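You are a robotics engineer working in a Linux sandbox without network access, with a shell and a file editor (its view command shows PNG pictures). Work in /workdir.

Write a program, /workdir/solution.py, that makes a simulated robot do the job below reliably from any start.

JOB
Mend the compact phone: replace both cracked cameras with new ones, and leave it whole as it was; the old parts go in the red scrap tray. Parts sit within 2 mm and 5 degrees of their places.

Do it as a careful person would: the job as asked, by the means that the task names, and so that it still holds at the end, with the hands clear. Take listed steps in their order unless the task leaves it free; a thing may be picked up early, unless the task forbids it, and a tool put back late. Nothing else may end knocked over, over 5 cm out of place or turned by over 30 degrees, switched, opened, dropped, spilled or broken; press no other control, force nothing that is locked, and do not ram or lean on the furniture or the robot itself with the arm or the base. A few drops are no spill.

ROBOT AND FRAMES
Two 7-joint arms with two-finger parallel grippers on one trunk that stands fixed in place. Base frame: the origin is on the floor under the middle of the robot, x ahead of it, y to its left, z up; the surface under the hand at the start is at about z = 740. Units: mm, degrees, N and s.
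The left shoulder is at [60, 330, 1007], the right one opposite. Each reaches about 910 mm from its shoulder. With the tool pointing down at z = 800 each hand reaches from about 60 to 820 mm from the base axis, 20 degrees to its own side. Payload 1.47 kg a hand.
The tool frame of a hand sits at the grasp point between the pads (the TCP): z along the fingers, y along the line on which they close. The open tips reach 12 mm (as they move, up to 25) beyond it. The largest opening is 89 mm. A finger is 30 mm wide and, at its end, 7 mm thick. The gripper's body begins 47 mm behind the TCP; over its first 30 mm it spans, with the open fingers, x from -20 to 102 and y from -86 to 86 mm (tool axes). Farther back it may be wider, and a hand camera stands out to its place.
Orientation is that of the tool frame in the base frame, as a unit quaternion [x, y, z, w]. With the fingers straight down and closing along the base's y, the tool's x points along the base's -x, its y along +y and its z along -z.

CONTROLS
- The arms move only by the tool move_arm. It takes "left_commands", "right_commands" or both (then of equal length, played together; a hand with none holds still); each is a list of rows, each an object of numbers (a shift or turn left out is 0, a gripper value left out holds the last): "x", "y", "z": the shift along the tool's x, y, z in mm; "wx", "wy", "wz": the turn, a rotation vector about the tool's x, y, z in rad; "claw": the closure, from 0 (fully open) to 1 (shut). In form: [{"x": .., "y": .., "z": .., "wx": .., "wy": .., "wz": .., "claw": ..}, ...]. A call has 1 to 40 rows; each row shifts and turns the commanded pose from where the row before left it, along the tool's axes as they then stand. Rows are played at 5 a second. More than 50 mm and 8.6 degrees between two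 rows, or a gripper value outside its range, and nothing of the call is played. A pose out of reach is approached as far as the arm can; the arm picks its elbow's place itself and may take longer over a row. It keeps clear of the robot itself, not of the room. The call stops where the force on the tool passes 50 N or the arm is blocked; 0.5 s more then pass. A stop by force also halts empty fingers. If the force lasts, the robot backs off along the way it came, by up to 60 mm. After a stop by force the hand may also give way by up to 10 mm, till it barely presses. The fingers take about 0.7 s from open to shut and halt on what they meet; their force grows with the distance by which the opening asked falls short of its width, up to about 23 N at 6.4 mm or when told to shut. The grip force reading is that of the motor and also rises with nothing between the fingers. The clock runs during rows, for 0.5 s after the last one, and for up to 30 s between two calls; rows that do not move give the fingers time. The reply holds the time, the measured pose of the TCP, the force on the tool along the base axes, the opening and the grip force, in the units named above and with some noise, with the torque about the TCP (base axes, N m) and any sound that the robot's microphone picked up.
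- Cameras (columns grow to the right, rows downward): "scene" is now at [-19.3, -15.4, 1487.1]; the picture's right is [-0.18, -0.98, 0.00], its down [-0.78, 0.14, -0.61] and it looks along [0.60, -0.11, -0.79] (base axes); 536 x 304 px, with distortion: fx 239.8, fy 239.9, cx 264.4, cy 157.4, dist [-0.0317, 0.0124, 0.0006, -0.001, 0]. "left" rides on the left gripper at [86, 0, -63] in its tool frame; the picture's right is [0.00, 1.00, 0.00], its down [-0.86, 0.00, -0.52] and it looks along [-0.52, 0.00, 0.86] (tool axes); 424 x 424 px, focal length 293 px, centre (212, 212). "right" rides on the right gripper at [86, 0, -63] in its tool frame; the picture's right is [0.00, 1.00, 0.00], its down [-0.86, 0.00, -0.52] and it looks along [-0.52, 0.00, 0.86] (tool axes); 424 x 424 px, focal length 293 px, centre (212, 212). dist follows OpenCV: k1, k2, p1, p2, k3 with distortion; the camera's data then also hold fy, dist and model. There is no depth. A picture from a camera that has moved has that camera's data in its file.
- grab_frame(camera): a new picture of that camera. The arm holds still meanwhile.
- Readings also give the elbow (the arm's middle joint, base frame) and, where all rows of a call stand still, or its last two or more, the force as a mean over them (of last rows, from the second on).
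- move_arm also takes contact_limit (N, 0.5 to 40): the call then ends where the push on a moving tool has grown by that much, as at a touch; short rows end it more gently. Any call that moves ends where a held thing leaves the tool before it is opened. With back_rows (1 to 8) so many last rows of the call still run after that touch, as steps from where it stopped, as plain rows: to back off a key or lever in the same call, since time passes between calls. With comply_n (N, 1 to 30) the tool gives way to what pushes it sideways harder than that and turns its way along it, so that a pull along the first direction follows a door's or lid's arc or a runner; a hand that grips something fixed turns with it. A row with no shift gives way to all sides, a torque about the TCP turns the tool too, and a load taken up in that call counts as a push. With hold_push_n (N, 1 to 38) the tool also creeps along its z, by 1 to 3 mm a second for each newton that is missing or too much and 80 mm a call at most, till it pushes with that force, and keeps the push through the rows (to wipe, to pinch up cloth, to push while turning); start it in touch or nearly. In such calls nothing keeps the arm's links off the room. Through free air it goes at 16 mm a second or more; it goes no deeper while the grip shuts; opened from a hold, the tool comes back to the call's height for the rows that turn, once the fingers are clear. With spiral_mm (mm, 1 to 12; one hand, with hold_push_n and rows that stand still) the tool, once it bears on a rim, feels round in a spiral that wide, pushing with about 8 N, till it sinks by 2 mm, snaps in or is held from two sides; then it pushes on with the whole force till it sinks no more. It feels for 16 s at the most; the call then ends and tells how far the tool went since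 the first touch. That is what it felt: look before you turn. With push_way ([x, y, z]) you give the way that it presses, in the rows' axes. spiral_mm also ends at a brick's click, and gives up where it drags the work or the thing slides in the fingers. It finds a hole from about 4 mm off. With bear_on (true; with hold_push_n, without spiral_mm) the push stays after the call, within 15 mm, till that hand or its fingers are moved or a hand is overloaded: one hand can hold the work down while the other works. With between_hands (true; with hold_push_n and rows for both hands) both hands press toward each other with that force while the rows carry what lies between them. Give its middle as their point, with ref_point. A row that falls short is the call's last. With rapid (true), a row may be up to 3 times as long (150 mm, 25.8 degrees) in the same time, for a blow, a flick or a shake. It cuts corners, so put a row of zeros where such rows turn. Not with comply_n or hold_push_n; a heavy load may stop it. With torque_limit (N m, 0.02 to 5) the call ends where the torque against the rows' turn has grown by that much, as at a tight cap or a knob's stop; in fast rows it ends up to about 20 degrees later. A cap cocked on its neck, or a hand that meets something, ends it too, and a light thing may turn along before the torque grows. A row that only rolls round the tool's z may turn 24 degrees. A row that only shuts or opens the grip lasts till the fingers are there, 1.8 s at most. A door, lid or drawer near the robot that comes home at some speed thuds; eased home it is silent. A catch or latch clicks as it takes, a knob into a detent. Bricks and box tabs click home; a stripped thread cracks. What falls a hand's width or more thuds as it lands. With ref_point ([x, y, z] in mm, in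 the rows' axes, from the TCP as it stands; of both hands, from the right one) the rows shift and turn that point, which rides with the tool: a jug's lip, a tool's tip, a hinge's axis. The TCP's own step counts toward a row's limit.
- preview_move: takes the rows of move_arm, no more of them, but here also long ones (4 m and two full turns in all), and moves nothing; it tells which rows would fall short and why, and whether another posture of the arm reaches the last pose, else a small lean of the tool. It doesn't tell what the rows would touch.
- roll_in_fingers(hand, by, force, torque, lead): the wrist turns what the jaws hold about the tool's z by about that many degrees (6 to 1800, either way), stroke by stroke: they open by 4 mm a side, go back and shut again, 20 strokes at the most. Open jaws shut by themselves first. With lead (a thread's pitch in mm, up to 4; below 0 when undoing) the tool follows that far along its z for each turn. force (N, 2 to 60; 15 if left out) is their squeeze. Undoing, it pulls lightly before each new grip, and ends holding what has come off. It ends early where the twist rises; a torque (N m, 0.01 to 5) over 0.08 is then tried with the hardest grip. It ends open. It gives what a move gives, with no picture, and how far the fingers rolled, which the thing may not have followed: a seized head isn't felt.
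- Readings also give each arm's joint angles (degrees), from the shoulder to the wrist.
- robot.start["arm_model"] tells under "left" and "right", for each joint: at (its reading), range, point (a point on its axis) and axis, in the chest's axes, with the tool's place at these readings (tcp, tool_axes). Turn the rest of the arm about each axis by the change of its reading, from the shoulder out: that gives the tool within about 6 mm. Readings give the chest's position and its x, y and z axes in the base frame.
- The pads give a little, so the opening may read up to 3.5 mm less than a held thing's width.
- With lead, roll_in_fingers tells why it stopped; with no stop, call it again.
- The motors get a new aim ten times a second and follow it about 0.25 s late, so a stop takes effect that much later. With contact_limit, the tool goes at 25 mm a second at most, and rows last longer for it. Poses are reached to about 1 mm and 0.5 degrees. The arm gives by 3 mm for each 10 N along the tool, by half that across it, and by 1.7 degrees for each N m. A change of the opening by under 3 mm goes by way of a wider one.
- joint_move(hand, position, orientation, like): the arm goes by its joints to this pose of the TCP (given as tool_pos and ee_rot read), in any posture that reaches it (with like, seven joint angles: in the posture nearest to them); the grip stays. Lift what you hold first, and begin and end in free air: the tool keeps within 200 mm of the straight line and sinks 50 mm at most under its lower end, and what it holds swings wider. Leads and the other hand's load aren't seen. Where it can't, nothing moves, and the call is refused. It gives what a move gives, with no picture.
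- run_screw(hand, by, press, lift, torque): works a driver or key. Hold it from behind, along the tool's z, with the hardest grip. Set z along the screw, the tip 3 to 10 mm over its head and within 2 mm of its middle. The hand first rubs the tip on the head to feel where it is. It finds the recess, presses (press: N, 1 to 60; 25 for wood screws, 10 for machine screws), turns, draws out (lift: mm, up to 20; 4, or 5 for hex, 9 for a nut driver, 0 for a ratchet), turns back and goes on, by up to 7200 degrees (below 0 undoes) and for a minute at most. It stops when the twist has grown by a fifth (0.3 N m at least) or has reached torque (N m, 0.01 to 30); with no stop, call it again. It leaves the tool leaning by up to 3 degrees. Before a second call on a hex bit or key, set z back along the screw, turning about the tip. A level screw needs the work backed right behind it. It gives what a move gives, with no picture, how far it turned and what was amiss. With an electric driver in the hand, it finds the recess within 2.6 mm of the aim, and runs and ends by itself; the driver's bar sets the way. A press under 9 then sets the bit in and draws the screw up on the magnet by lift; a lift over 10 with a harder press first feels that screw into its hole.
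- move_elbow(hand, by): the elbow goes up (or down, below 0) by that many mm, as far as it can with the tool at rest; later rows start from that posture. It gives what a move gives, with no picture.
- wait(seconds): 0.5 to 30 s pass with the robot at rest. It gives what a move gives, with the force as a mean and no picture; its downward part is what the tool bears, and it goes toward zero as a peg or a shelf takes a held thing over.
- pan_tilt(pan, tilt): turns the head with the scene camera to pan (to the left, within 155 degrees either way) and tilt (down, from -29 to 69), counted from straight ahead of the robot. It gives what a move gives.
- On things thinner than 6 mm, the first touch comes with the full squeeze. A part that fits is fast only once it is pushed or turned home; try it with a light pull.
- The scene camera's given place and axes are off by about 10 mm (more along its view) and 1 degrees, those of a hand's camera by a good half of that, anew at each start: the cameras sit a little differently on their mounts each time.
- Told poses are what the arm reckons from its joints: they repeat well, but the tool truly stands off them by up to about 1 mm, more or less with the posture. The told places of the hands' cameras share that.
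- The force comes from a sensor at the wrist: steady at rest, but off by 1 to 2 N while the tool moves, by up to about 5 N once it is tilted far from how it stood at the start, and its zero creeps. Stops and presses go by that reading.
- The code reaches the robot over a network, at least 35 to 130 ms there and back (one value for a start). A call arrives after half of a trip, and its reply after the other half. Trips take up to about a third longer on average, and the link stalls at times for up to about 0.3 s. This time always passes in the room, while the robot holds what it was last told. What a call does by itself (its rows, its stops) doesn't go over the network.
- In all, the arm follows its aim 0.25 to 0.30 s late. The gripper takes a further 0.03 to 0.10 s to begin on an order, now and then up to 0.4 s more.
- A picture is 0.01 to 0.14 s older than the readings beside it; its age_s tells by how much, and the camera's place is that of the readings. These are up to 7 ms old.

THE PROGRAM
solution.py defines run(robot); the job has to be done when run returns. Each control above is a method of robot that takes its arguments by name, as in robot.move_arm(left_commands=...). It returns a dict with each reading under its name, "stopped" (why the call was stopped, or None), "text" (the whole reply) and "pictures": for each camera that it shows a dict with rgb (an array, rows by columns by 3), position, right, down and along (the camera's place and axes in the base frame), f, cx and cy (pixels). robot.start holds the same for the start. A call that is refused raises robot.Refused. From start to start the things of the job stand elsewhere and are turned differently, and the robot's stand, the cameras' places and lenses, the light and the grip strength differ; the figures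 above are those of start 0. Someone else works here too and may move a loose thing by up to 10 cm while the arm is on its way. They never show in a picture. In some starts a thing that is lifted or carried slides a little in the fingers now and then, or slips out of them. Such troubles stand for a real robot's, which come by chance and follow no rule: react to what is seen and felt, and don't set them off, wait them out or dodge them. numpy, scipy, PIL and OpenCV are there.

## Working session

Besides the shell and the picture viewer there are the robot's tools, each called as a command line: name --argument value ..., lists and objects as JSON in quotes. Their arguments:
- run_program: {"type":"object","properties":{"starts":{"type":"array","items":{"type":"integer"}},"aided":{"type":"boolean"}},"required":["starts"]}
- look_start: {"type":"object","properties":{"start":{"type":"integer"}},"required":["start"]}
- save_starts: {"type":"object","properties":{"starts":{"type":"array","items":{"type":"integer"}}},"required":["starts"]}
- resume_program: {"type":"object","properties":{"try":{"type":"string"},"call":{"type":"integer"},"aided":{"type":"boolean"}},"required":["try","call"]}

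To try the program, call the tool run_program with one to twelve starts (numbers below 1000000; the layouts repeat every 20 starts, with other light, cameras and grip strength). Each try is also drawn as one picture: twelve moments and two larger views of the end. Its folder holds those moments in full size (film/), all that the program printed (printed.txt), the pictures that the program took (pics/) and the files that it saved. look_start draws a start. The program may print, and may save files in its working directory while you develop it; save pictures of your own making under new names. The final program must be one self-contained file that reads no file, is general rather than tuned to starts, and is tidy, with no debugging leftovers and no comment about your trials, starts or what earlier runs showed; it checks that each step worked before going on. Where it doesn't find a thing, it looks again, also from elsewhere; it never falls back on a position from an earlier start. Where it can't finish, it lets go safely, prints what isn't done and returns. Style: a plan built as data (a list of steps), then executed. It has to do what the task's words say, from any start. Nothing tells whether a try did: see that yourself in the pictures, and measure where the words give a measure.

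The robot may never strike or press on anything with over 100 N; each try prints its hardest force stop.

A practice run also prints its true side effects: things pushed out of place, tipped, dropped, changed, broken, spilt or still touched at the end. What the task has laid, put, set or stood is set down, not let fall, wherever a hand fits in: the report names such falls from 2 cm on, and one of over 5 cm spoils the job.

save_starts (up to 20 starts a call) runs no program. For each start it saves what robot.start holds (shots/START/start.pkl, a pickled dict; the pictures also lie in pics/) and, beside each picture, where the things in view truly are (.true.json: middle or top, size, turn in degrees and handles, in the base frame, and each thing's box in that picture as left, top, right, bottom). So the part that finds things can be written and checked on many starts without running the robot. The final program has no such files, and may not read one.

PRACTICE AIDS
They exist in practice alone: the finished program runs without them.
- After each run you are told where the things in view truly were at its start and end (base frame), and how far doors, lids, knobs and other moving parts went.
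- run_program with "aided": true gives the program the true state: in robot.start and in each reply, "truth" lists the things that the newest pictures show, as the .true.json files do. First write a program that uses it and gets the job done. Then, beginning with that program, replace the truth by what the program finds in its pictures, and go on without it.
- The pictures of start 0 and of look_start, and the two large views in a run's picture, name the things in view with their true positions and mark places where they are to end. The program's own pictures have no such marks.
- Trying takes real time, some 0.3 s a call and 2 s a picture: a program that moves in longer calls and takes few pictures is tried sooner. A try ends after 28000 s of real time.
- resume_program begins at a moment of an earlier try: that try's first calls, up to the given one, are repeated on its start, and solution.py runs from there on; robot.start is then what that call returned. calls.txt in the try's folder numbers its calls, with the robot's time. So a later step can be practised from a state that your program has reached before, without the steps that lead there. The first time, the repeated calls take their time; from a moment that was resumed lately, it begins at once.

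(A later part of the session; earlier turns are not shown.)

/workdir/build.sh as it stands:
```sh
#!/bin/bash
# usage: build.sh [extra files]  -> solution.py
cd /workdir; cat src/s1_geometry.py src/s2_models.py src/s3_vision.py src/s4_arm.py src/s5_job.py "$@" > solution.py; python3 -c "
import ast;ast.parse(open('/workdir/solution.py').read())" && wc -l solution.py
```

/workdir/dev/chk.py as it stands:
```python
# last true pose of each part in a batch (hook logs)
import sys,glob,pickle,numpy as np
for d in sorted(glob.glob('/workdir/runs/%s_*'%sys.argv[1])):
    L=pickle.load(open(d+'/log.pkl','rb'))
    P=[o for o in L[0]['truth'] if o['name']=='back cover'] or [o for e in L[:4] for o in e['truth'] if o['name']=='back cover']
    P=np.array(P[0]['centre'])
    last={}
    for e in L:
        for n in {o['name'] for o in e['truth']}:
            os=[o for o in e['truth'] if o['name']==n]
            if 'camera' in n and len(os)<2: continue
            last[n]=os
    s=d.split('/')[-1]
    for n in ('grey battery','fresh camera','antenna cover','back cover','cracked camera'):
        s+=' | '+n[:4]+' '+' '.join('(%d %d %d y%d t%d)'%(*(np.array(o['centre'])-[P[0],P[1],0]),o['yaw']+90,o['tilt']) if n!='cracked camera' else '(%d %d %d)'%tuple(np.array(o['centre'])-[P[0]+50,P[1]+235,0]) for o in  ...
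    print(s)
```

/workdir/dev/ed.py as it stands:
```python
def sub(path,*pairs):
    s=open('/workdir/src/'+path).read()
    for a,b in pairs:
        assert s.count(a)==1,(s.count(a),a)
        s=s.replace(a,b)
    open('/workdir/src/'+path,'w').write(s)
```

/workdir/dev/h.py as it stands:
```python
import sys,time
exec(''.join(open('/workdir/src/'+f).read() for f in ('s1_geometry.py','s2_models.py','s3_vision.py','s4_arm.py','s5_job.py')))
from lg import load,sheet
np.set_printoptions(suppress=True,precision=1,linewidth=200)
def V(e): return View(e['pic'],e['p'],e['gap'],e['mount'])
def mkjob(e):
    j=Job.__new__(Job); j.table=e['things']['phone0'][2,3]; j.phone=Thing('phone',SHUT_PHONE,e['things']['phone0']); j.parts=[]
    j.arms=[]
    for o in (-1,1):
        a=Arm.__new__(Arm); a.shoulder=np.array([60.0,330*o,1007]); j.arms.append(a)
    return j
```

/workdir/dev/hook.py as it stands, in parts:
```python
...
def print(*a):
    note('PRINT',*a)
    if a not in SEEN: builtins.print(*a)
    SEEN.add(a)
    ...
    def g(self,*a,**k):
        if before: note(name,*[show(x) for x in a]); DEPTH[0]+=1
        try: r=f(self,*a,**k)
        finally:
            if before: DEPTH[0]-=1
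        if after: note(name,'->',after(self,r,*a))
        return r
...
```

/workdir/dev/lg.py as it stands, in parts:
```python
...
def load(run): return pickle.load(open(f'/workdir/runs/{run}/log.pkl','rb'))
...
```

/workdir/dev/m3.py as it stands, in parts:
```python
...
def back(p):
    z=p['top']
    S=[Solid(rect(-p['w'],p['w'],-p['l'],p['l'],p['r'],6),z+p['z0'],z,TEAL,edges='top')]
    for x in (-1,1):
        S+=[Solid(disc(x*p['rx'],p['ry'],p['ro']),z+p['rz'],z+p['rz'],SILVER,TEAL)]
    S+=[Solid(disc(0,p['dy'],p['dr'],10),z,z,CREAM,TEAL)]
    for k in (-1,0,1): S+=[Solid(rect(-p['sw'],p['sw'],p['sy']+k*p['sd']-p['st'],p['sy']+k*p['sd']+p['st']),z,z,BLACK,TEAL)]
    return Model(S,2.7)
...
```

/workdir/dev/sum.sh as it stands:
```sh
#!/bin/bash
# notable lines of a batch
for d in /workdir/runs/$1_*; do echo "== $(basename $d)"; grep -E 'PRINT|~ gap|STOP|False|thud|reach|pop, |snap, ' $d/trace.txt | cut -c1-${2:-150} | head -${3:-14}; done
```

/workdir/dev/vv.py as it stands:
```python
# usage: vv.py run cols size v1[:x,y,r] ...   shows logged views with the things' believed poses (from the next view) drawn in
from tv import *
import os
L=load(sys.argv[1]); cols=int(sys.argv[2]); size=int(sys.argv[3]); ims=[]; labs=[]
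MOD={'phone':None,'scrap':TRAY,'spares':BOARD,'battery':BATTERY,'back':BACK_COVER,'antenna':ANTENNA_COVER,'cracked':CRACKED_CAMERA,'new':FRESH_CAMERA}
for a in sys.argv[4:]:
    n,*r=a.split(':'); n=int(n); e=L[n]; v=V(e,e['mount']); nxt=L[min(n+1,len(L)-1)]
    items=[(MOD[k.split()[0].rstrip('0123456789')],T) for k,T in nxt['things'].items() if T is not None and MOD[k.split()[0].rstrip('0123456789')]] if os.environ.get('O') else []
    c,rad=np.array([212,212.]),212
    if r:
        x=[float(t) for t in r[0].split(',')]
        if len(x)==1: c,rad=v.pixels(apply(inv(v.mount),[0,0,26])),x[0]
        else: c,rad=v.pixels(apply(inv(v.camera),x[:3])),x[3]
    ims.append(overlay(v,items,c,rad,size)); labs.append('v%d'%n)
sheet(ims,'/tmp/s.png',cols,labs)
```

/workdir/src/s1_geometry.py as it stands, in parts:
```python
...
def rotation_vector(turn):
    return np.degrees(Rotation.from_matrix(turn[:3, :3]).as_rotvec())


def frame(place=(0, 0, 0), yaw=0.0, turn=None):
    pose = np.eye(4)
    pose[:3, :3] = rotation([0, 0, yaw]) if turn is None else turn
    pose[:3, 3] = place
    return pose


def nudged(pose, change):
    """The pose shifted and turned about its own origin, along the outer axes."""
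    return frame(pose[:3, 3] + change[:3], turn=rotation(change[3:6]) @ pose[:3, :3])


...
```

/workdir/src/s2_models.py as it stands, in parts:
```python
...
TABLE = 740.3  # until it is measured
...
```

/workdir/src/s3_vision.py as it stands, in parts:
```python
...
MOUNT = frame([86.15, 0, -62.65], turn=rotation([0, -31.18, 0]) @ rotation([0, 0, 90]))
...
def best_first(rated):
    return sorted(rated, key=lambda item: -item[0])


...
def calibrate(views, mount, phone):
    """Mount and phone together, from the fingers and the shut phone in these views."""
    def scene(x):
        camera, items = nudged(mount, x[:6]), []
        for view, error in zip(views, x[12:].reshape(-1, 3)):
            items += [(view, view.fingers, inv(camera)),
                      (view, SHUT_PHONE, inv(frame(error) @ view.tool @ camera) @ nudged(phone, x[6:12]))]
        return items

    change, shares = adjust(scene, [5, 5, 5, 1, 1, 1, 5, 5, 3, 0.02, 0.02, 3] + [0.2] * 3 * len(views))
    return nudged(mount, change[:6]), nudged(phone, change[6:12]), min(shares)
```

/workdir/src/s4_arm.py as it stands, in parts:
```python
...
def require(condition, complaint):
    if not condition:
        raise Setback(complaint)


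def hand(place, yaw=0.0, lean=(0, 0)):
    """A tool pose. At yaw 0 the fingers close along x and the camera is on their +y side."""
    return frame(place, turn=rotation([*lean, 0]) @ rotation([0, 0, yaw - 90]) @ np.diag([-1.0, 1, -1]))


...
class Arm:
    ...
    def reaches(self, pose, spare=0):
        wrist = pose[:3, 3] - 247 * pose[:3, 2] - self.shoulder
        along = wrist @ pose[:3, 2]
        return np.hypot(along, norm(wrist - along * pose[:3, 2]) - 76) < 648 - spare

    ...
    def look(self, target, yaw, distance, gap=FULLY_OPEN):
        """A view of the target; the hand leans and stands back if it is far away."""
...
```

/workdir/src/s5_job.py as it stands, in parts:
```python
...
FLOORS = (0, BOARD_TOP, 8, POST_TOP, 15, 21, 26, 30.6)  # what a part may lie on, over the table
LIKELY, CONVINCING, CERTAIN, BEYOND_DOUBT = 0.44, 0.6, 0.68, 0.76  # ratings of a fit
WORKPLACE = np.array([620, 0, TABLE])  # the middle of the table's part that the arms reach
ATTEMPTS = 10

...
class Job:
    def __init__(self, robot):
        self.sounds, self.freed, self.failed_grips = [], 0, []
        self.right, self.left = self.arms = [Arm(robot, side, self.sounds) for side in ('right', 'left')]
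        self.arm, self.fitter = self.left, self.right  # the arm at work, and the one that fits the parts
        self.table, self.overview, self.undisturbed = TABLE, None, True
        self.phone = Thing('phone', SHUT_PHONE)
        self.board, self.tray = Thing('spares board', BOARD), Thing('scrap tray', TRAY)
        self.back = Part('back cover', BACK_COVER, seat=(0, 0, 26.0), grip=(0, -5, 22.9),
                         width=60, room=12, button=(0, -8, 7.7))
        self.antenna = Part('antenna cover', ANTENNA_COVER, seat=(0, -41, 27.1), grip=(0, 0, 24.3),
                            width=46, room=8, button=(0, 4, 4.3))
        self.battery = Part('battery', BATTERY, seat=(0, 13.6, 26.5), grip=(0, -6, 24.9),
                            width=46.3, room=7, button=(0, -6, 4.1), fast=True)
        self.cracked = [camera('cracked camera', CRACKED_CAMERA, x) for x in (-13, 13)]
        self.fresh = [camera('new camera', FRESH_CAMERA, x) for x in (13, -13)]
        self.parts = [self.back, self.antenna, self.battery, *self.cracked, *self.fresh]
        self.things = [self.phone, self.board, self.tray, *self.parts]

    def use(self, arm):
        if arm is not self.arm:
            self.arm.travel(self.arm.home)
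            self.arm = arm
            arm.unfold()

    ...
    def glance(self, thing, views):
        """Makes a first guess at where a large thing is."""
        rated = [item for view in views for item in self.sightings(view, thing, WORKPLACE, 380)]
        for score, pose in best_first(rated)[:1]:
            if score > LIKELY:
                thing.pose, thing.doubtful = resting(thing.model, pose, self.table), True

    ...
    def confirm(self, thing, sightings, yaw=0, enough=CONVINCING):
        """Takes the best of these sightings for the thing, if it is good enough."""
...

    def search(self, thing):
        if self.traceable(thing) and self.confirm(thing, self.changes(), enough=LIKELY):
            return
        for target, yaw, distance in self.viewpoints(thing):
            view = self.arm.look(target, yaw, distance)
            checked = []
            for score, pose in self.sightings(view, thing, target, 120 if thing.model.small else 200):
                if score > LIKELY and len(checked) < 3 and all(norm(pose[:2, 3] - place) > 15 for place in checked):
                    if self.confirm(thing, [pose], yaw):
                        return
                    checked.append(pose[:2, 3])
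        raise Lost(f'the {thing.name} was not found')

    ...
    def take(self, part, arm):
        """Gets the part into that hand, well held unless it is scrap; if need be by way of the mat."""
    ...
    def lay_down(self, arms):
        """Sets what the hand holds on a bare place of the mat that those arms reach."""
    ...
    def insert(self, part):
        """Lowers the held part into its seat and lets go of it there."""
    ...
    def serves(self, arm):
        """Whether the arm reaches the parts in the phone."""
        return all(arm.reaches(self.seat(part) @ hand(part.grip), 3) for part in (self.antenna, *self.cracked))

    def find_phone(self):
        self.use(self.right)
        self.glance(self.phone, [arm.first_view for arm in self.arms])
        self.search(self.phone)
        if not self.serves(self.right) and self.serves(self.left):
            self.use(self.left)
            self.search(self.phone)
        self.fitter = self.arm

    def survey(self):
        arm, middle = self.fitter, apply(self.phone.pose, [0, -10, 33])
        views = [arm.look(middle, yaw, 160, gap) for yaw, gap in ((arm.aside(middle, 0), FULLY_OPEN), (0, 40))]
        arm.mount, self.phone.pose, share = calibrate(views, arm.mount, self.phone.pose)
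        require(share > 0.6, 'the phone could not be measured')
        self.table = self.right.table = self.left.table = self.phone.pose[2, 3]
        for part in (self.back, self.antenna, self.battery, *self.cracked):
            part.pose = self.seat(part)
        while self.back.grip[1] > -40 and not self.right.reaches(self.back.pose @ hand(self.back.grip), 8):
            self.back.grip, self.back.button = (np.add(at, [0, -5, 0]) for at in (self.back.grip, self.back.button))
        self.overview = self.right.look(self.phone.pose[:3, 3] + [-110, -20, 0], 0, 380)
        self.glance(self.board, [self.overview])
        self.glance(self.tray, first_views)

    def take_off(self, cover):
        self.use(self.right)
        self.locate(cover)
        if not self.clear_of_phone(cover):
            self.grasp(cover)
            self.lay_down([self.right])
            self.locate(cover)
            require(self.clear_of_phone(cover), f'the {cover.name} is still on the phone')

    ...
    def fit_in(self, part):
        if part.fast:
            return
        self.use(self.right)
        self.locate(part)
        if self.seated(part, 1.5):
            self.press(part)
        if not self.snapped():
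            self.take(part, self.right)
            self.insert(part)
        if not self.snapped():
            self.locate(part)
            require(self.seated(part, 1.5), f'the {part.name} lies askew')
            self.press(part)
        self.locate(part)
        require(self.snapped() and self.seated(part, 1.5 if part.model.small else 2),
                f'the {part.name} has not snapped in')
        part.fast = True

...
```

```bash
cd /workdir/dev; python3 - <<'E'
from ed import sub
sub('s5_job.py',
('''    def find_phone(self):
        self.use(self.right)''','''    def find_phone(self):
        """Finds the phone, and picks the arm that is to fit its parts."""
        self.use(self.right)'''),
('''    def survey(self):
        arm, middle =''','''    def survey(self):
        self.find_phone()
        arm, middle ='''),
("not self.right.reaches(self.back.pose @ hand(self.back.grip), 8)","not arm.reaches(self.back.pose @ hand(self.back.grip), 8)"),
("self.overview = self.right.look(","self.overview = arm.look("),
("self.glance(self.tray, first_views)","self.glance(self.tray, self.first_views)"),
("self.glance(self.phone, [arm.first_view for arm in self.arms])","self.glance(self.phone, self.first_views)"),
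("""        self.table, self.overview, self.undisturbed = TABLE, None, True
""","""        self.first_views, self.overview = [arm.first_view for arm in self.arms], None
        self.table, self.undisturbed = TABLE, True
"""),
('''    def take_off(self, cover):
        self.use(self.right)''','''    def take_off(self, cover):
        self.use(self.fitter)'''),
("self.lay_down([self.right])","self.lay_down([self.fitter])"),
('''            return
        self.use(self.right)''','''            return
        self.use(self.fitter)'''),
("self.take(part, self.right)","self.take(part, self.fitter)"))
E
cat > x6.py <<'E'

# force the left arm to be the fitter
_serves=Job.serves
Job.serves=lambda self,arm: arm is self.left and _serves(self,arm)
E
cd ..; sed -n 538,580p src/s5_job.py; awk 'length>120 {print FILENAME": "FNR": "length}' src/*.py; ./build.sh dev/hook.py dev/x6.py
```

```text
        return misplacement(part.model, part.pose, self.seat(part)) < within

    # ------------------------------------------------------------ the steps

    def serves(self, arm):
        """Whether the arm reaches the parts in the phone."""
        return all(arm.reaches(self.seat(part) @ hand(part.grip), 3) for part in (self.antenna, *self.cracked))

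    def find_phone(self):
        """Finds the phone, and picks the arm that is to fit its parts."""
        self.use(self.right)
        self.glance(self.phone, self.first_views)
        self.search(self.phone)
        if not self.serves(self.right) and self.serves(self.left):
            self.use(self.left)
            self.search(self.phone)
        self.fitter = self.arm

    def survey(self):
        self.find_phone()
        arm, middle = self.fitter, apply(self.phone.pose, [0, -10, 33])
        views = [arm.look(middle, yaw, 160, gap) for yaw, gap in ((arm.aside(middle, 0), FULLY_OPEN), (0, 40))]
        arm.mount, self.phone.pose, share = calibrate(views, arm.mount, self.phone.pose)
        require(share > 0.6, 'the phone could not be measured')
        self.table = self.right.table = self.left.table = self.phone.pose[2, 3]
        for part in (self.back, self.antenna, self.battery, *self.cracked):
            part.pose = self.seat(part)
        while self.back.grip[1] > -40 and not arm.reaches(self.back.pose @ hand(self.back.grip), 8):
            self.back.grip, self.back.button = (np.add(at, [0, -5, 0]) for at in (self.back.grip, self.back.button))
        self.overview = arm.look(self.phone.pose[:3, 3] + [-110, -20, 0], 0, 380)
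        self.glance(self.board, [self.overview])
        self.glance(self.tray, self.first_views)

    def take_off(self, cover):
        self.use(self.fitter)
        self.locate(cover)
        if not self.clear_of_phone(cover):
            self.grasp(cover)
            self.lay_down([self.fitter])
            self.locate(cover)
            require(self.clear_of_phone(cover), f'the {cover.name} is still on the phone')

    def scrap(self, part):
1439 solution.py
```

run_program --starts '[263,283,273,278,264,260]' --aided true

```text
start 263: the program ran to its end; ended at 356 s after 271 calls; force stops 0; side effects: none; picture: runs/044_start263/film.png
truly, at the start (base frame, mm): fresh camera middle [527.0, -85.0, 755.0], turned -84.0 degrees; fresh camera middle [577.0, -80.0, 755.0], turned -84.0 degrees; back cover middle [680.0, 50.0, 771.0], turned -90.0 degrees; mend scrap top [730.0, 285.0, 744.0], turned -90.0 degrees; spares board middle [553.0, -87.0, 745.0], turned -84.0 degrees; red scrap tray middle [730.0, 285.0, 750.0], turned -90.0 degrees
truly, at the end (base frame, mm): back cover middle [680.0, 50.0, 771.0], turned -90.0 degrees; cracked camera middle [700.0, 314.0, 748.0], turned -90.0 degrees; cracked camera middle [701.0, 278.0, 748.0], turned -98.0 degrees; mend scrap top [730.0, 285.0, 744.0], turned -90.0 degrees; front cover middle [588.0, 560.0, 749.0], turned -90.0 degrees
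The phone is mended.
cpu 21 clock   356  pics 64

start 283: the program ran to its end; ended at 351 s after 276 calls; force stops 0; side effects: none; picture: runs/044_start283/film.png
truly, at the start (base frame, mm): fresh camera middle [527.0, -85.0, 755.0], turned -84.0 degrees; fresh camera middle [577.0, -80.0, 755.0], turned -84.0 degrees; back cover middle [680.0, 50.0, 771.0], turned -90.0 degrees; mend scrap top [730.0, 285.0, 744.0], turned -90.0 degrees; spares board middle [553.0, -87.0, 745.0], turned -84.0 degrees; red scrap tray middle [730.0, 285.0, 750.0], turned -90.0 degrees
truly, at the end (base frame, mm): back cover middle [680.0, 50.0, 771.0], turned -90.0 degrees; cracked camera middle [700.0, 315.0, 748.0], turned -90.0 degrees; cracked camera middle [701.0, 279.0, 748.0], turned -90.0 degrees; mend scrap top [730.0, 285.0, 744.0], turned -90.0 degrees; front cover middle [588.0, 560.0, 749.0], turned -90.0 degrees
The phone is mended.
cpu 22 clock   351  pics 67

start 273: the program ran to its end; ended at 433 s after 299 calls; force stops 0; side effects: none; picture: runs/044_start273/film.png
truly, at the start (base frame, mm): fresh camera middle [461.0, -170.0, 755.0], turned -57.0 degrees; fresh camera middle [503.0, -143.0, 755.0], turned -57.0 degrees; back cover middle [580.0, -50.0, 771.0], turned -90.0 degrees; cracked camera middle [567.0, -97.0, 771.0], turned -90.0 degrees; mend scrap top [630.0, 185.0, 744.0], turned -90.0 degrees; spares board middle [485.0, -161.0, 745.0], turned -57.0 degrees; red scrap tray middle [630.0, 185.0, 750.0], turned -90.0 degrees; screen window middle [570.0, 428.0, 752.0], turned -90.0 degrees; front cover middle [488.0, 460.0, 749.0], turned -90.0 degrees
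truly, at the end (base frame, mm): back cover middle [580.0, -50.0, 771.0], turned -90.0 degrees; cracked camera middle [603.0, 164.0, 748.0], turned -138.0 degrees; cracked camera middle [603.0, 200.0, 748.0], turned -136.0 degrees; mend scrap top [630.0, 185.0, 744.0], turned -90.0 degrees; front cover middle [488.0, 460.0, 749.0], turned -90.0 degrees; screen window middle [570.0, 428.0, 752.0], turned -90.0 degrees; number keypad middle [570.0, 496.0, 754.0], turned -90.0 degrees; fascia parts board middle [560.0, 460.0, 745.0], turned -90.0 degrees; back shell middle [475.0, 665.0, 745.0], turned -90.0 degrees; call keypad middle [645.0, 418.0, 754.0], turned -90.0 degrees; small screen middle [645.0, 488.0, 753.0], turned -90.0 degrees; spares board middle [485.0, -161.0, 745.0], turned -57.0 degrees
The phone is mended.
cpu 23 clock   433  pics 69

start 278: the program ran to its end; ended at 444 s after 322 calls; force stops 0; side effects: none; picture: runs/044_start278/film.png
truly, at the start (base frame, mm): fresh camera middle [601.0, -201.0, 755.0], turned -97.0 degrees; fresh camera middle [651.0, -207.0, 755.0], turned -97.0 degrees; back cover middle [580.0, -50.0, 771.0], turned -90.0 degrees; cracked camera middle [567.0, -97.0, 771.0], turned -90.0 degrees; cracked camera middle [593.0, -97.0, 771.0], turned -90.0 degrees; mend scrap top [630.0, 185.0, 744.0], turned -90.0 degrees; red scrap tray middle [630.0, 185.0, 750.0], turned -90.0 degrees; spares board middle [625.0, -209.0, 745.0], turned -97.0 degrees; screen window middle [570.0, 428.0, 752.0], turned -90.0 degrees; front cover middle [488.0, 460.0, 749.0], turned -90.0 degrees; call keypad middle [645.0, 418.0, 754.0], turned -90.0 degrees; fascia parts board middle [560.0, 460.0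, 745.0], turned -90.0 degrees
truly, at the end (base frame, mm): back cover middle [580.0, -50.0, 771.0], turned -90.0 degrees; cracked camera middle [600.0, 167.0, 748.0], turned -91.0 degrees; cracked camera middle [643.0, 163.0, 748.0], turned -132.0 degrees; mend scrap top [630.0, 185.0, 744.0], turned -90.0 degrees; front cover middle [488.0, 460.0, 749.0], turned -90.0 degrees; screen window middle [570.0, 428.0, 752.0], turned -90.0 degrees; number keypad middle [570.0, 496.0, 754.0], turned -90.0 degrees; fascia parts board middle [560.0, 460.0, 745.0], turned -90.0 degrees; back shell middle [475.0, 665.0, 745.0], turned -90.0 degrees; call keypad middle [645.0, 418.0, 754.0], turned -90.0 degrees; small screen middle [645.0, 488.0, 753.0], turned -90.0 degrees
The phone is mended.
cpu 26 clock   444  pics 75

start 264: the program ran to its end; ended at 396 s after 298 calls; force stops 0; side effects: none; picture: runs/044_start264/film.png
truly, at the start (base frame, mm): fresh camera middle [599.0, -277.0, 755.0], turned -124.0 degrees; fresh camera middle [640.0, -305.0, 755.0], turned -124.0 degrees; back cover middle [630.0, -50.0, 771.0], turned -90.0 degrees; mend scrap top [680.0, 185.0, 744.0], turned -90.0 degrees; spares board middle [617.0, -295.0, 745.0], turned -124.0 degrees; red scrap tray middle [680.0, 185.0, 750.0], turned -90.0 degrees
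truly, at the end (base frame, mm): back cover middle [630.0, -50.0, 771.0], turned -90.0 degrees; mend scrap top [680.0, 185.0, 744.0], turned -90.0 degrees; front cover middle [538.0, 460.0, 749.0], turned -90.0 degrees; screen window middle [620.0, 428.0, 752.0], turned -90.0 degrees; number keypad middle [620.0, 496.0, 754.0], turned -90.0 degrees; fascia parts board middle [610.0, 460.0, 745.0], turned -90.0 degrees; back shell middle [525.0, 665.0, 745.0], turned -90.0 degrees; spares board middle [617.0, -295.0, 745.0], turned -124.0 degrees
scrap the first cracked camera: the cracked camera slipped out of the fingers
The phone is mended.
cpu 32 clock   396  pics 74

start 260: the program ran to its end; ended at 446 s after 301 calls; force stops 0; side effects: none; picture: runs/044_start260/film.png
truly, at the start (base frame, mm): fresh camera middle [528.0, -294.0, 755.0], turned -99.0 degrees; fresh camera middle [577.0, -302.0, 755.0], turned -99.0 degrees; back cover middle [580.0, -50.0, 771.0], turned -90.0 degrees; cracked camera middle [567.0, -97.0, 771.0], turned -90.0 degrees; mend scrap top [630.0, 185.0, 744.0], turned -90.0 degrees; red scrap tray middle [630.0, 185.0, 750.0], turned -90.0 degrees; spares board middle [552.0, -303.0, 745.0], turned -99.0 degrees; screen window middle [570.0, 428.0, 752.0], turned -90.0 degrees; front cover middle [488.0, 460.0, 749.0], turned -90.0 degrees; call keypad middle [645.0, 418.0, 754.0], turned -90.0 degrees
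truly, at the end (base frame, mm): back cover middle [580.0, -50.0, 771.0], turned -90.0 degrees; cracked camera middle [603.0, 165.0, 748.0], turned -127.0 degrees; cracked camera middle [604.0, 199.0, 748.0], turned -165.0 degrees; mend scrap top [630.0, 185.0, 744.0], turned -90.0 degrees; front cover middle [488.0, 460.0, 749.0], turned -90.0 degrees; screen window middle [570.0, 428.0, 752.0], turned -90.0 degrees; number keypad middle [570.0, 496.0, 754.0], turned -90.0 degrees; fascia parts board middle [560.0, 460.0, 745.0], turned -90.0 degrees; spares board middle [552.0, -303.0, 745.0], turned -99.0 degrees; back shell middle [475.0, 665.0, 745.0], turned -90.0 degrees; call keypad middle [645.0, 418.0, 754.0], turned -90.0 degrees; small screen middle [645.0, 488.0, 753.0], turned -90.0 degrees
The phone is mended.
cpu 25 clock   446  pics 71
```

```bash
cd /workdir; python3 dev/chk.py 044 | cut -c1-190; dev/sum.sh 044 170 8 | grep -v 'is mended'; grep -E 'unfold|lay_down|grasp' runs/044_start260/trace.txt | cut -c1-70 | paste - - - | head -20;  grep -A14 'slipped' runs/044_start264/trace.txt | cut -c1-150
```

```text
044_start260 | grey (0 8 769 y0 t0) | fres (-13 -47 771 y0 t0) (13 -47 771 y0 t0) | ante (0 -41 770 y0 t0) | back (0 0 771 y0 t0) | crac (-27 -20 748) (-26 14 748)
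044_start263 | grey (0 8 769 y0 t0) | fres (-13 -47 771 y1 t0) (13 -47 771 y0 t0) | ante (0 -41 770 y0 t0) | back (0 0 771 y0 t0) | crac (-30 29 748) (-29 -7 748)
044_start264 | grey (0 8 769 y0 t0) | fres (-13 -47 771 y0 t0) (13 -47 771 y0 t0) | ante (0 -41 770 y0 t0) | back (0 0 771 y0 t0) | crac (-41 -33 748) (-27 1 748)
044_start273 | grey (0 8 769 y0 t0) | fres (-13 -47 771 y-1 t0) (13 -47 771 y0 t0) | ante (0 -41 770 y0 t0) | back (0 0 771 y0 t0) | crac (-27 -21 748) (-27 15 748)
044_start278 | grey (0 8 769 y0 t0) | fres (13 -47 771 y0 t0) (-13 -47 771 y0 t0) | ante (0 -41 770 y0 t0) | back (0 0 771 y0 t0) | crac (-30 -18 748) (13 -22 748)
044_start283 | grey (0 8 769 y0 t0) | fres (-13 -47 771 y0 t0) (13 -47 771 y1 t0) | ante (0 -41 770 y0 t0) | back (0 0 771 y0 t0) | crac (-30 30 748) (-29 -6 748)
== 044_start260
== 044_start263
== 044_start264
  125  ~ STOP stopped in row 8 (right hand): the held thing left the tool; the commanded pose is now the measured one
  125  ~ gap 8.9 -> 0.0 at [629.8  33.7 809.6]
  125 PRINT scrap the first cracked camera: the cracked camera slipped out of the fingers
== 044_start273
== 044_start278
  145   ~ gap 10.5 -> 8.8 at [ 567.1 -103.6  800.7]
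  159  recheck -> cracked camera v29 False 0.37 T(599.2 160.7 743.5 y-47.5 t0.0)
== 044_start283
   34   confirm -> phone False -1.00 T(680.0 49.4 739.7 y-0.1 t0.0)
    6  unfold -> [6.1, -1.8, -2.5, 117.0, 0.2, 65.1, -86.2]	   25  unfold -> [0.7, -2.1, 3.0, 117.1, 0.0, 65.0, 93.6]	   67  grasp back cover
   82  lay_down [left]	   95  grasp antenna cover	  110  lay_down [left]
  138  unfold -> [2.5, -2.1, 1.4, 117.3, -0.1, 64.8, -86.0]	  138  grasp cracked camera	  171  grasp cracked camera
  209  unfold -> [2.7, -1.8, 1.0, 116.8, -0.1, 65.2, 93.7]	  213  grasp new camera	  230  lay_down [left left]
  247  grasp new camera	  287  grasp new camera	  305  lay_down [left left]
  323  grasp new camera	  363  grasp antenna cover	  403  grasp back cover
  125 PRINT scrap the first cracked camera: the cracked camera slipped out of the fingers
  125 scrap cracked camera
  127     * cracked camera (663.0, 36.0, 754.0) -93.0 180
  129  sightings -> scrap tray v25 [[0.96 T(680.0 184.7 739.8 y179.9 t0.0)] [0.96 T(680.0 184.7 739.8 y-0.1 t0.0)]]
  129  inspect -> scrap tray at [679.9 184.7 739.4]: [0.86 T(680.0 184.7 739.6 y-0.1 t0.0)]
  129  confirm -> scrap tray True -1.00 T(680.0 184.7 739.6 y-0.1 t0.0)
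  129  search cracked camera
  137   sightings -> cracked camera v28 [[0.55 T(618.2 -75.5 776.0 y-1.2 t118.0)] [0.49 T(616.8 -94.2 773.8 y-176.8 t180.0)]]
  137   sightings -> cracked camera v29 [[0.53 T(597.1 -115.1 752.2 y89.6 t180.0)] [0.51 T(622.9 -82.8 757.7 y-2.7 t180.0)]]
  137   inspect -> cracked camera at [617.  -95.5 771.9]: [0.47 T(618.0 -80.2 769.0 y-10.7 t180.0)]
  145   sightings -> cracked camera v30 [[0.55 T(662.9 26.4 747.8 y-3.0 t0.0)] [0.55 T(662.8 26.3 747.6 y-3.4 t0.0)]]
  145   sightings -> cracked camera v31 [[0.83 T(662.8 31.1 758.5 y177.0 t180.0)] [0.82 T(662.8 31.0 758.4 y176.7 t180.0)]]
  145   inspect -> cracked camera at [663.2  32.2 745.9]: [0.77 T(662.8 31.2 758.6 y176.9 t180.0)]
  145   confirm -> cracked camera True -1.00 T(662.8 31.2 758.6 y176.9 t180.0)
  145  grasp cracked camera
```

```bash
cd /workdir; grep -v '\*' runs/044_start283/trace.txt | head -24 | cut -c1-170; grep -hE 'inspect -> phone' runs/04[1234]_*/trace.txt | grep -oE ': \[[0-9.]+' | tr -d ':[ ' | sort | head -12 | tr '\n' ' '
```

```text
    0 survey
    6  unfold -> [6.0, -2.0, -2.1, 117.1, -0.2, 64.9, -86.0]
    6  sightings -> phone v-1 [[0.46 T(677.5 47.0 740.2 y-1.0 t0.0)] [0.46 T(676.6 46.6 740.7 y-1.6 t0.0)]]
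    6  sightings -> phone v-1 [[0.62 T(686.5 51.5 742.1 y0.0 t0.0)] [0.62 T(686.4 51.5 742.2 y-0.0 t0.0)]]
    6  search phone
   11   sightings -> phone v0 [[0.66 T(680.0 50.1 741.1 y-0.1 t0.0)] [0.35 T(680.4 49.1 739.9 y179.8 t0.0)]]
   16   sightings -> phone v1 [[0.94 T(680.0 49.3 739.6 y-0.2 t0.0)] [0.47 T(680.0 49.3 739.7 y179.8 t0.0)]]
   16   inspect -> phone at [680.   50.1 741.1]: [0.88 T(680.0 49.4 739.7 y-0.1 t0.0)]
   16   confirm -> phone True -1.00 T(680.0 49.4 739.7 y-0.1 t0.0)
   27  unfold -> [3.1, -2.0, 0.8, 117.0, -0.2, 65.0, 94.0]
   27  search phone
   29   sightings -> phone v3 [[0.92 T(682.6 49.3 743.6 y0.3 t0.1)] [0.50 T(682.6 47.7 742.0 y-179.7 t0.0)]]
   34   sightings -> phone v4 [[0.81 T(681.6 49.3 740.9 y0.4 t0.2)] [0.41 T(681.6 48.2 740.1 y-179.6 t0.1)]]
   34   inspect -> phone at [682.6  49.3 743.6]: [0.58 T(681.4 49.9 741.5 y0.6 t0.2)]
   34   confirm -> phone False -1.00 T(680.0 49.4 739.7 y-0.1 t0.0)
   36   sightings -> phone v6 [[0.86 T(683.3 47.0 742.7 y0.3 t0.0)] [0.52 T(683.3 46.6 742.4 y-179.7 t0.0)]]
   42   sightings -> phone v7 [[0.83 T(681.5 49.3 740.9 y0.3 t0.2)] [0.41 T(681.5 48.4 740.2 y-179.7 t0.1)]]
   42   inspect -> phone at [683.3  47.  742.7]: [0.60 T(681.7 49.9 741.4 y0.3 t0.2)]
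   42   confirm -> phone True -1.00 T(681.7 49.9 741.4 y0.3 t0.2)
   48  sightings -> spares board v11 [[0.95 T(555.3 -88.9 741.9 y-173.6 t0.1)] [0.95 T(555.3 -88.9 741.9 y6.4 t0.1)]]
   48  sightings -> scrap tray v-1 [[0.00 T(771.3 54.7 740.3 y50.8 t0.0)] [0.00 T(771.3 54.7 740.3 y-129.2 t0.0)]]
   48  sightings -> scrap tray v-1 [[0.95 T(744.0 290.9 735.6 y-179.6 t0.1)] [0.95 T(744.0 290.9 735.6 y0.4 t0.1)]]
   48 search new camera
   55  sightings -> new camera v12 [[0.87 T(579.4 -86.3 749.0 y6.9 t0.0)] [0.87 T(579.4 -86.3 749.0 y7.0 t0.0)]]
0.58 0.60 0.72 0.75 0.76 0.77 0.78 0.79 0.79 0.80 0.81 0.81 
```

```bash
cd /workdir/dev; cat > /tmp/m.py <<'E'
import sys; sys.path.insert(0,'/workdir/dev')
from h import *
import glob,pickle,re
rows=[]
for d in sorted(glob.glob('/workdir/runs/04[1234]_*'))+sorted(glob.glob('/workdir/runs/034_*')):
    L=pickle.load(open(d+'/log.pkl','rb')); T=open(d+'/trace.txt').read()
    side='left' if '/044_' in d else 'right'
    M=[e['mount'] for e in L if e['cam']==side]
    r=re.findall(r'inspect -> phone.*: \[([0-9.]+)',T)
    a=inv(MOUNT)@M[-1]; b=inv(M[0])@M[-1]
    rows.append((float(r[-1]),d[-12:],rotation_vector(a),a[:3,3],rotation_vector(b),b[:3,3]))
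for r in sorted(rows,key=lambda r:r[0])[:8]: print(*r)
print('sd rot',np.std([r[2] for r in rows],0).round(2).tolist(),'sd shift',np.std([r[3] for r in rows],0))
print('resid',np.std([r[4] for r in rows],0).round(2).tolist(),np.std([r[5] for r in rows],0))
E
python3 /tmp/m.py
```

```text
Traceback (most recent call last):
  File "/tmp/m.py", line 10, in <module>
    a=inv(MOUNT)@M[-1]; b=inv(M[0])@M[-1]
                 ~^^^^
IndexError: list index out of range
```

```bash
cd /workdir/dev; sed -i "s/    side='left' if .*/    side=L[-3]['cam'] if '\/044_' not in d else 'left'/; s/    r=re.findall/    if not M: continue\n    r=re.findall/" /tmp/m.py; python3 /tmp/m.py
```

```text
0.6 044_start283 [ 1.  -0.4  0. ] [-4.8 -0.7 -8.1] [ 0.7 -0.2  0.1] [ 0.5  1.3 -0.6]
0.62 034_start209 [ 0.4  0.2 -0.3] [ 2.8 -0.8 -1.1] [ 0.2  0.1 -0.1] [-0.3  0.4 -0.2]
0.72 043_start252 [ 0.6 -0.2 -0.2] [-7.4  5.6  8. ] [ 0.3 -0.  -0. ] [ 0.   0.5 -0.2]
0.73 034_start204 [-0.1 -0.2 -0.1] [0.1 0.8 2.8] [-0.1  0.3  0.4] [-0.1 -0.5  0.6]
0.75 042_start240 [-0.4  0.1  0.2] [ -3.5   2.2 -10.9] [-0.5  0.2 -0. ] [-0.4 -0.8  0.2]
0.76 042_start247 [0.1 0.1 0.1] [1.4 3.1 5.7] [ 0.1 -0.   0. ] [ 0.1  0.2 -0.1]
0.77 041_start218 [-0.6  0.1  0. ] [ 2.5  4.7 15. ] [-0.4  0.1 -0. ] [-0.2 -0.4  0.3]
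0.77 034_start200 [-0.  -0.6  0.3] [5.7 0.9 3.6] [ 0.  -0.4  0.1] [ 0.9  0.1 -0. ]
sd rot [0.31, 0.3, 0.34] sd shift [3.2 3.4 6.5]
resid [0.2, 0.18, 0.08] [0.4 0.3 0.2]
```

```bash
cd /workdir; grep -v '\*' runs/034_start209/trace.txt | head -24 | cut -c1-170; cd dev; python3 vv.py 034_start209 3 420 0 1 2 3 4 5
```

```text
    0 survey
    8  unfold -> [6.8, -2.1, -3.0, 117.0, -0.1, 65.1, -86.1]
    8  sightings -> phone v-1 [[0.94 T(683.8 -51.8 739.7 y-0.3 t0.0)] [0.94 T(684.1 -51.7 739.5 y-0.4 t0.0)]]
    8  sightings -> phone v-1 [[0.58 T(681.3 -51.0 737.7 y0.1 t0.0)] [0.58 T(680.4 -50.6 738.4 y-0.0 t0.0)]]
    8  sightings -> spares board v-1 [[0.99 T(544.2 -266.5 741.6 y-149.6 t0.0)] [0.99 T(544.2 -266.5 741.6 y30.4 t0.0)]]
    8  sightings -> spares board v-1 [[0.75 T(829.8 1.8 741.3 y98.3 t0.0)] [0.75 T(829.8 1.8 741.3 y-81.7 t0.0)]]
    8  sightings -> scrap tray v-1 [[0.46 T(735.7 161.1 738.1 y-0.9 t0.0)] [0.46 T(735.7 161.1 738.1 y179.1 t0.0)]]
    8  sightings -> scrap tray v-1 [[0.83 T(735.8 185.4 737.0 y-0.2 t0.0)] [0.83 T(735.8 185.4 737.0 y179.8 t0.0)]]
    8  search phone
   20   sightings -> phone v0 [[0.94 T(678.7 -50.8 740.6 y-0.4 t0.0)] [0.51 T(678.8 -51.2 740.2 y179.6 t0.0)]]
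   24   sightings -> phone v1 [[0.92 T(679.8 -50.5 740.1 y-0.4 t0.1)] [0.47 T(679.8 -50.5 740.0 y179.6 t0.1)]]
   24   inspect -> phone at [678.7 -50.8 740.6]: [0.62 T(679.8 -50.6 740.1 y-0.4 t0.1)]
   24   confirm -> phone True -1.00 T(679.8 -50.6 740.1 y-0.4 t0.1)
   31 search new camera
   34  sightings -> new camera v6 [[0.88 T(563.3 -253.3 748.7 y30.1 t0.0)] [0.87 T(563.3 -253.5 748.5 y30.3 t0.0)]]
   40  sightings -> new camera v7 [[0.91 T(562.9 -252.7 750.1 y30.5 t0.0)] [0.90 T(563.0 -252.7 750.1 y30.6 t0.0)]]
   40  inspect -> new camera at [ 563.3 -253.3  748.7]: [0.86 T(563.0 -251.9 751.5 y30.2 t0.0)]
   40  confirm -> new camera True -1.00 T(563.0 -251.9 751.5 y30.2 t0.0)
   40 search new camera
   43  sightings -> new camera v9 [[0.87 T(519.4 -278.6 749.3 y30.8 t0.0)] [0.87 T(519.4 -278.7 749.2 y30.6 t0.0)]]
   49  sightings -> new camera v10 [[0.89 T(520.1 -278.3 749.7 y30.5 t0.0)] [0.89 T(520.1 -278.3 749.8 y30.6 t0.0)]]
   49  inspect -> new camera at [ 519.4 -278.6  749.3]: [0.85 T(520.2 -277.3 751.6 y30.3 t0.0)]
   49  confirm -> new camera True -1.00 T(520.2 -277.3 751.6 y30.3 t0.0)
   49 take_off back cover
```

View /tmp/s.png

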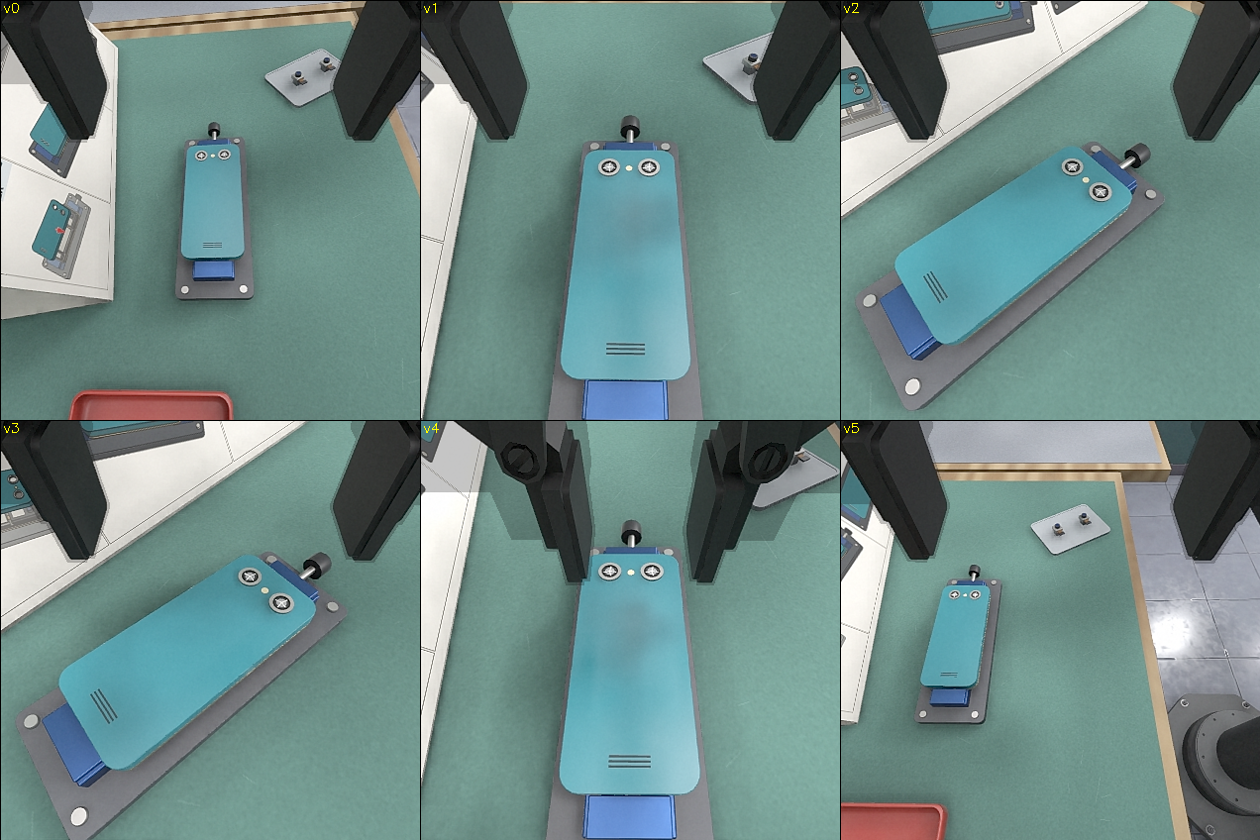

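```bash
cd /workdir/dev; python3 - <<'E'
from ed import sub
sub('s5_job.py',
('''    def search(self, thing):
''','''    def search(self, thing, enough=CONVINCING):
'''),
("if self.confirm(thing, [pose], yaw):","if self.confirm(thing, [pose], yaw, enough):"),
('''        self.search(self.phone)
        if not self.serves(self.right) and self.serves(self.left):
            self.use(self.left)
            self.search(self.phone)
''','''        self.search(self.phone, UNCALIBRATED)
        if not self.serves(self.right) and self.serves(self.left):
            self.use(self.left)
            self.search(self.phone, UNCALIBRATED)
'''),
('''# ratings of a fit
''','''# ratings of a fit
UNCALIBRATED = 0.48  # the rating that convinces while the camera's mount is known only roughly
'''))
E
cd ..; ./build.sh; cat > /tmp/c.py <<'E'
import sys; sys.path.insert(0,'/workdir/dev')
from h import *
import glob,pickle,re
out=[]
for d in sorted(glob.glob('/workdir/runs/04[1234]_*'))+sorted(glob.glob('/workdir/runs/034_*')):
    L=pickle.load(open(d+'/log.pkl','rb'))
    k=[i for i,e in enumerate(L) if 35<e['gap']<45][0]
    vs=[V(L[k-1]),V(L[k])]
    m,p,s=calibrate(vs,L[k]['mount'],L[k]['things']['phone0'])
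    out.append((round(s,2),d[-12:]))
print(sorted(out)[:10])
E
python3 /tmp/c.py
```

```text
1346 solution.py
[(np.float64(0.74), '041_start223'), (np.float64(0.75), '041_start212'), (np.float64(0.75), '041_start218'), (np.float64(0.79), '042_start245'), (np.float64(0.79), '043_start269'), (np.float64(0.8), '041_start227'), (np.float64(0.8), '043_start254'), (np.float64(0.82), '042_start240'), (np.float64(0.82), '042_start248'), (np.float64(0.82), '042_start251')]
```

```bash
cd /workdir; cat > /tmp/c.py <<'E'
import sys; sys.path.insert(0,'/workdir/dev')
import h
from h import *
import glob,pickle,re
_a=h.adjust
S=[]
def a(*x,**k):
    r=_a(*x,**k); S.append(np.round(r[1],2).tolist()); return r
h.adjust=a
for d in ['041_start223','041_start212','041_start218','044_start283','043_start252']:
    L=pickle.load(open('/workdir/runs/'+d+'/log.pkl','rb'))
    k=[i for i,e in enumerate(L) if 35<e['gap']<45][0]
    vs=[V(L[k-1]),V(L[k])]
    m0,p0,s=calibrate(vs,L[k]['mount'],L[k]['things']['phone0']); print(d,S[-1])
    for off in ([1.5,0,0],[3,0,0],[0,3,0],[0,6,0],[6,0,0],[0,0,5]):
        m,p,s=calibrate(vs,L[k]['mount'],frame(off)@L[k]['things']['phone0']); print('   ',off,S[-1],(p-p0)[:3,3])
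E
python3 /tmp/c.py
```

```text
041_start223 [0.85, 0.88, 0.74, 0.97]
    [1.5, 0, 0] [0.85, 0.88, 0.74, 0.97] [ 0.  0. -0.]
    [3, 0, 0] [0.85, 0.88, 0.74, 0.97] [-0.  0.  0.]
    [0, 3, 0] [0.76, 0.27, 0.68, 0.69] [-1.1  3.8  0.4]
    [0, 6, 0] [0.86, 0.24, 0.73, 0.38] [-0.1  6.1 -0. ]
    [6, 0, 0] [0.86, 0.38, 0.74, 0.28] [ 4.9 -0.3  0.3]
    [0, 0, 5] [0.85, 0.88, 0.74, 0.97] [-0.  0.  0.]
041_start212 [0.85, 0.94, 0.75, 0.95]
    [1.5, 0, 0] [0.85, 0.94, 0.75, 0.95] [0. 0. 0.]
    [3, 0, 0] [0.85, 0.94, 0.75, 0.95] [ 0. -0.  0.]
    [0, 3, 0] [0.81, 0.71, 0.76, 0.64] [-0.6  1.9  2.1]
    [0, 6, 0] [0.85, 0.29, 0.75, 0.41] [-0.2  6.1  0.1]
    [6, 0, 0] [0.85, 0.41, 0.75, 0.31] [5.7 0.1 0. ]
    [0, 0, 5] [0.8, 0.34, 0.67, 0.65] [0.4 1.2 1.1]
041_start218 [0.83, 0.85, 0.75, 0.96]
    [1.5, 0, 0] [0.83, 0.85, 0.75, 0.96] [ 0. -0. -0.]
    [3, 0, 0] [0.84, 0.45, 0.74, 0.39] [ 1.9 -0.3  0.3]
    [0, 3, 0] [0.71, 0.28, 0.63, 0.76] [-1.3  3.6  0.3]
    [0, 6, 0] [0.84, 0.24, 0.74, 0.44] [-0.1  5.8 -0. ]
    [6, 0, 0] [0.84, 0.4, 0.74, 0.32] [ 5.9 -0.1  0.1]
    [0, 0, 5] [0.84, 0.83, 0.74, 0.96] [0. 0. 0.]
044_start283 [0.94, 0.97, 0.92, 0.97]
    [1.5, 0, 0] [0.94, 0.97, 0.92, 0.97] [ 0.  0. -0.]
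    [3, 0, 0] [0.91, 0.95, 0.92, 0.46] [ 1.6 -0.8  0.5]
    [0, 3, 0] [0.92, 0.72, 0.92, 0.73] [-0.7  1.4  2.6]
    [0, 6, 0] [0.94, 0.3, 0.92, 0.42] [ 0.   6.2 -0.2]
    [6, 0, 0] [0.94, 0.39, 0.93, 0.32] [ 5.4 -0.2  0.1]
    [0, 0, 5] [0.77, 0.35, 0.8, 0.68] [-0.4  1.7  4.4]
043_start252 [0.9, 0.98, 0.92, 0.96]
    [1.5, 0, 0] [0.9, 0.98, 0.92, 0.96] [ 0. -0. -0.]
    [3, 0, 0] [0.87, 0.96, 0.91, 0.45] [ 1.3 -0.7  0.4]
    [0, 3, 0] [0.89, 0.72, 0.93, 0.62] [-0.7  1.7  2.3]
    [0, 6, 0] [0.9, 0.31, 0.92, 0.41] [ 0.1  6.5 -0.2]
    [6, 0, 0] [0.9, 0.4, 0.92, 0.3] [ 6.3 -0.2  0.1]
    [0, 0, 5] [0.64, 0.36, 0.74, 0.62] [-0.   2.7  2.8]
```

```bash
cd /workdir/dev; python3 - <<'E'
from ed import sub
sub('s3_vision.py',
('''    """Mount and phone together, from the fingers and the shut phone in these views."""''',
 '''    """Fits mount and phone together to the fingers and the shut phone in these views. Gives a rating and both."""'''),
("return nudged(mount, change[:6]), nudged(phone, change[6:12]), min(shares)",
 "return min(shares[1::2]), nudged(mount, change[:6]), nudged(phone, change[6:12])"))
sub('s5_job.py',
('''        arm.mount, self.phone.pose, share = calibrate(views, arm.mount, self.phone.pose)
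        require(share > 0.6, 'the phone could not be measured')
''','''        score, arm.mount, self.phone.pose = best_first(
            calibrate(views, arm.mount, self.phone.pose @ frame([0, y, 0])) for y in (0, 2, -2))[0]
        require(score > CONVINCING, 'the phone could not be measured')
'''))
E
cat > /tmp/c.py <<'E'
import sys; sys.path.insert(0,'/workdir/dev')
from h import *
import glob,pickle,re
out=[]
t=time.time()
for d in sorted(glob.glob('/workdir/runs/04[1234]_*'))+sorted(glob.glob('/workdir/runs/034_*')):
    L=pickle.load(open(d+'/log.pkl','rb'))
    k=[i for i,e in enumerate(L) if 35<e['gap']<45][0]
    vs=[V(L[k-1]),V(L[k])]; g=L[k]['things']['phone0']
    r=[calibrate(vs,L[k]['mount'],g@frame([0,y,0])) for y in (0,2,-2)]
    b=best_first(r)[0]
    out.append((round(float(b[0]),2),d[-12:],[round(float(x[0]),2) for x in r],(b[2]-r[0][2])[:3,3].round(2).tolist(),(b[2]-g)[:3,3].round(1).tolist()))
for o in sorted(out)[:6]: print(o)
print(max(out,key=lambda o:norm(o[3])), np.abs([o[4] for o in out]).max(0),time.time()-t)
E
python3 /tmp/c.py; awk 'length>120 {print FILENAME": "FNR": "length}' ../src/*.py
```

```text
(0.85, '041_start218', [0.85, 0.6, 0.59], [0.0, 0.0, 0.0], [0.0, -0.7, 0.9])
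(0.88, '041_start223', [0.88, 0.6, 0.6], [0.0, 0.0, 0.0], [-0.0, -0.5, 0.3])
(0.93, '042_start243', [0.93, 0.55, 0.67], [0.0, 0.0, 0.0], [0.3, -0.1, 0.4])
(0.93, '044_start263', [0.93, 0.61, 0.68], [0.0, 0.0, 0.0], [-0.3, -0.6, 0.4])
(0.94, '041_start212', [0.94, 0.64, 0.62], [0.0, 0.0, 0.0], [0.0, -0.4, 0.3])
(0.94, '041_start227', [0.94, 0.67, 0.63], [0.0, 0.0, 0.0], [-0.0, -0.3, -0.1])
(0.94, '041_start212', [0.94, 0.64, 0.62], [0.0, 0.0, 0.0], [0.0, -0.4, 0.3]) [0.8 0.7 1. ] 14.849640607833862
```

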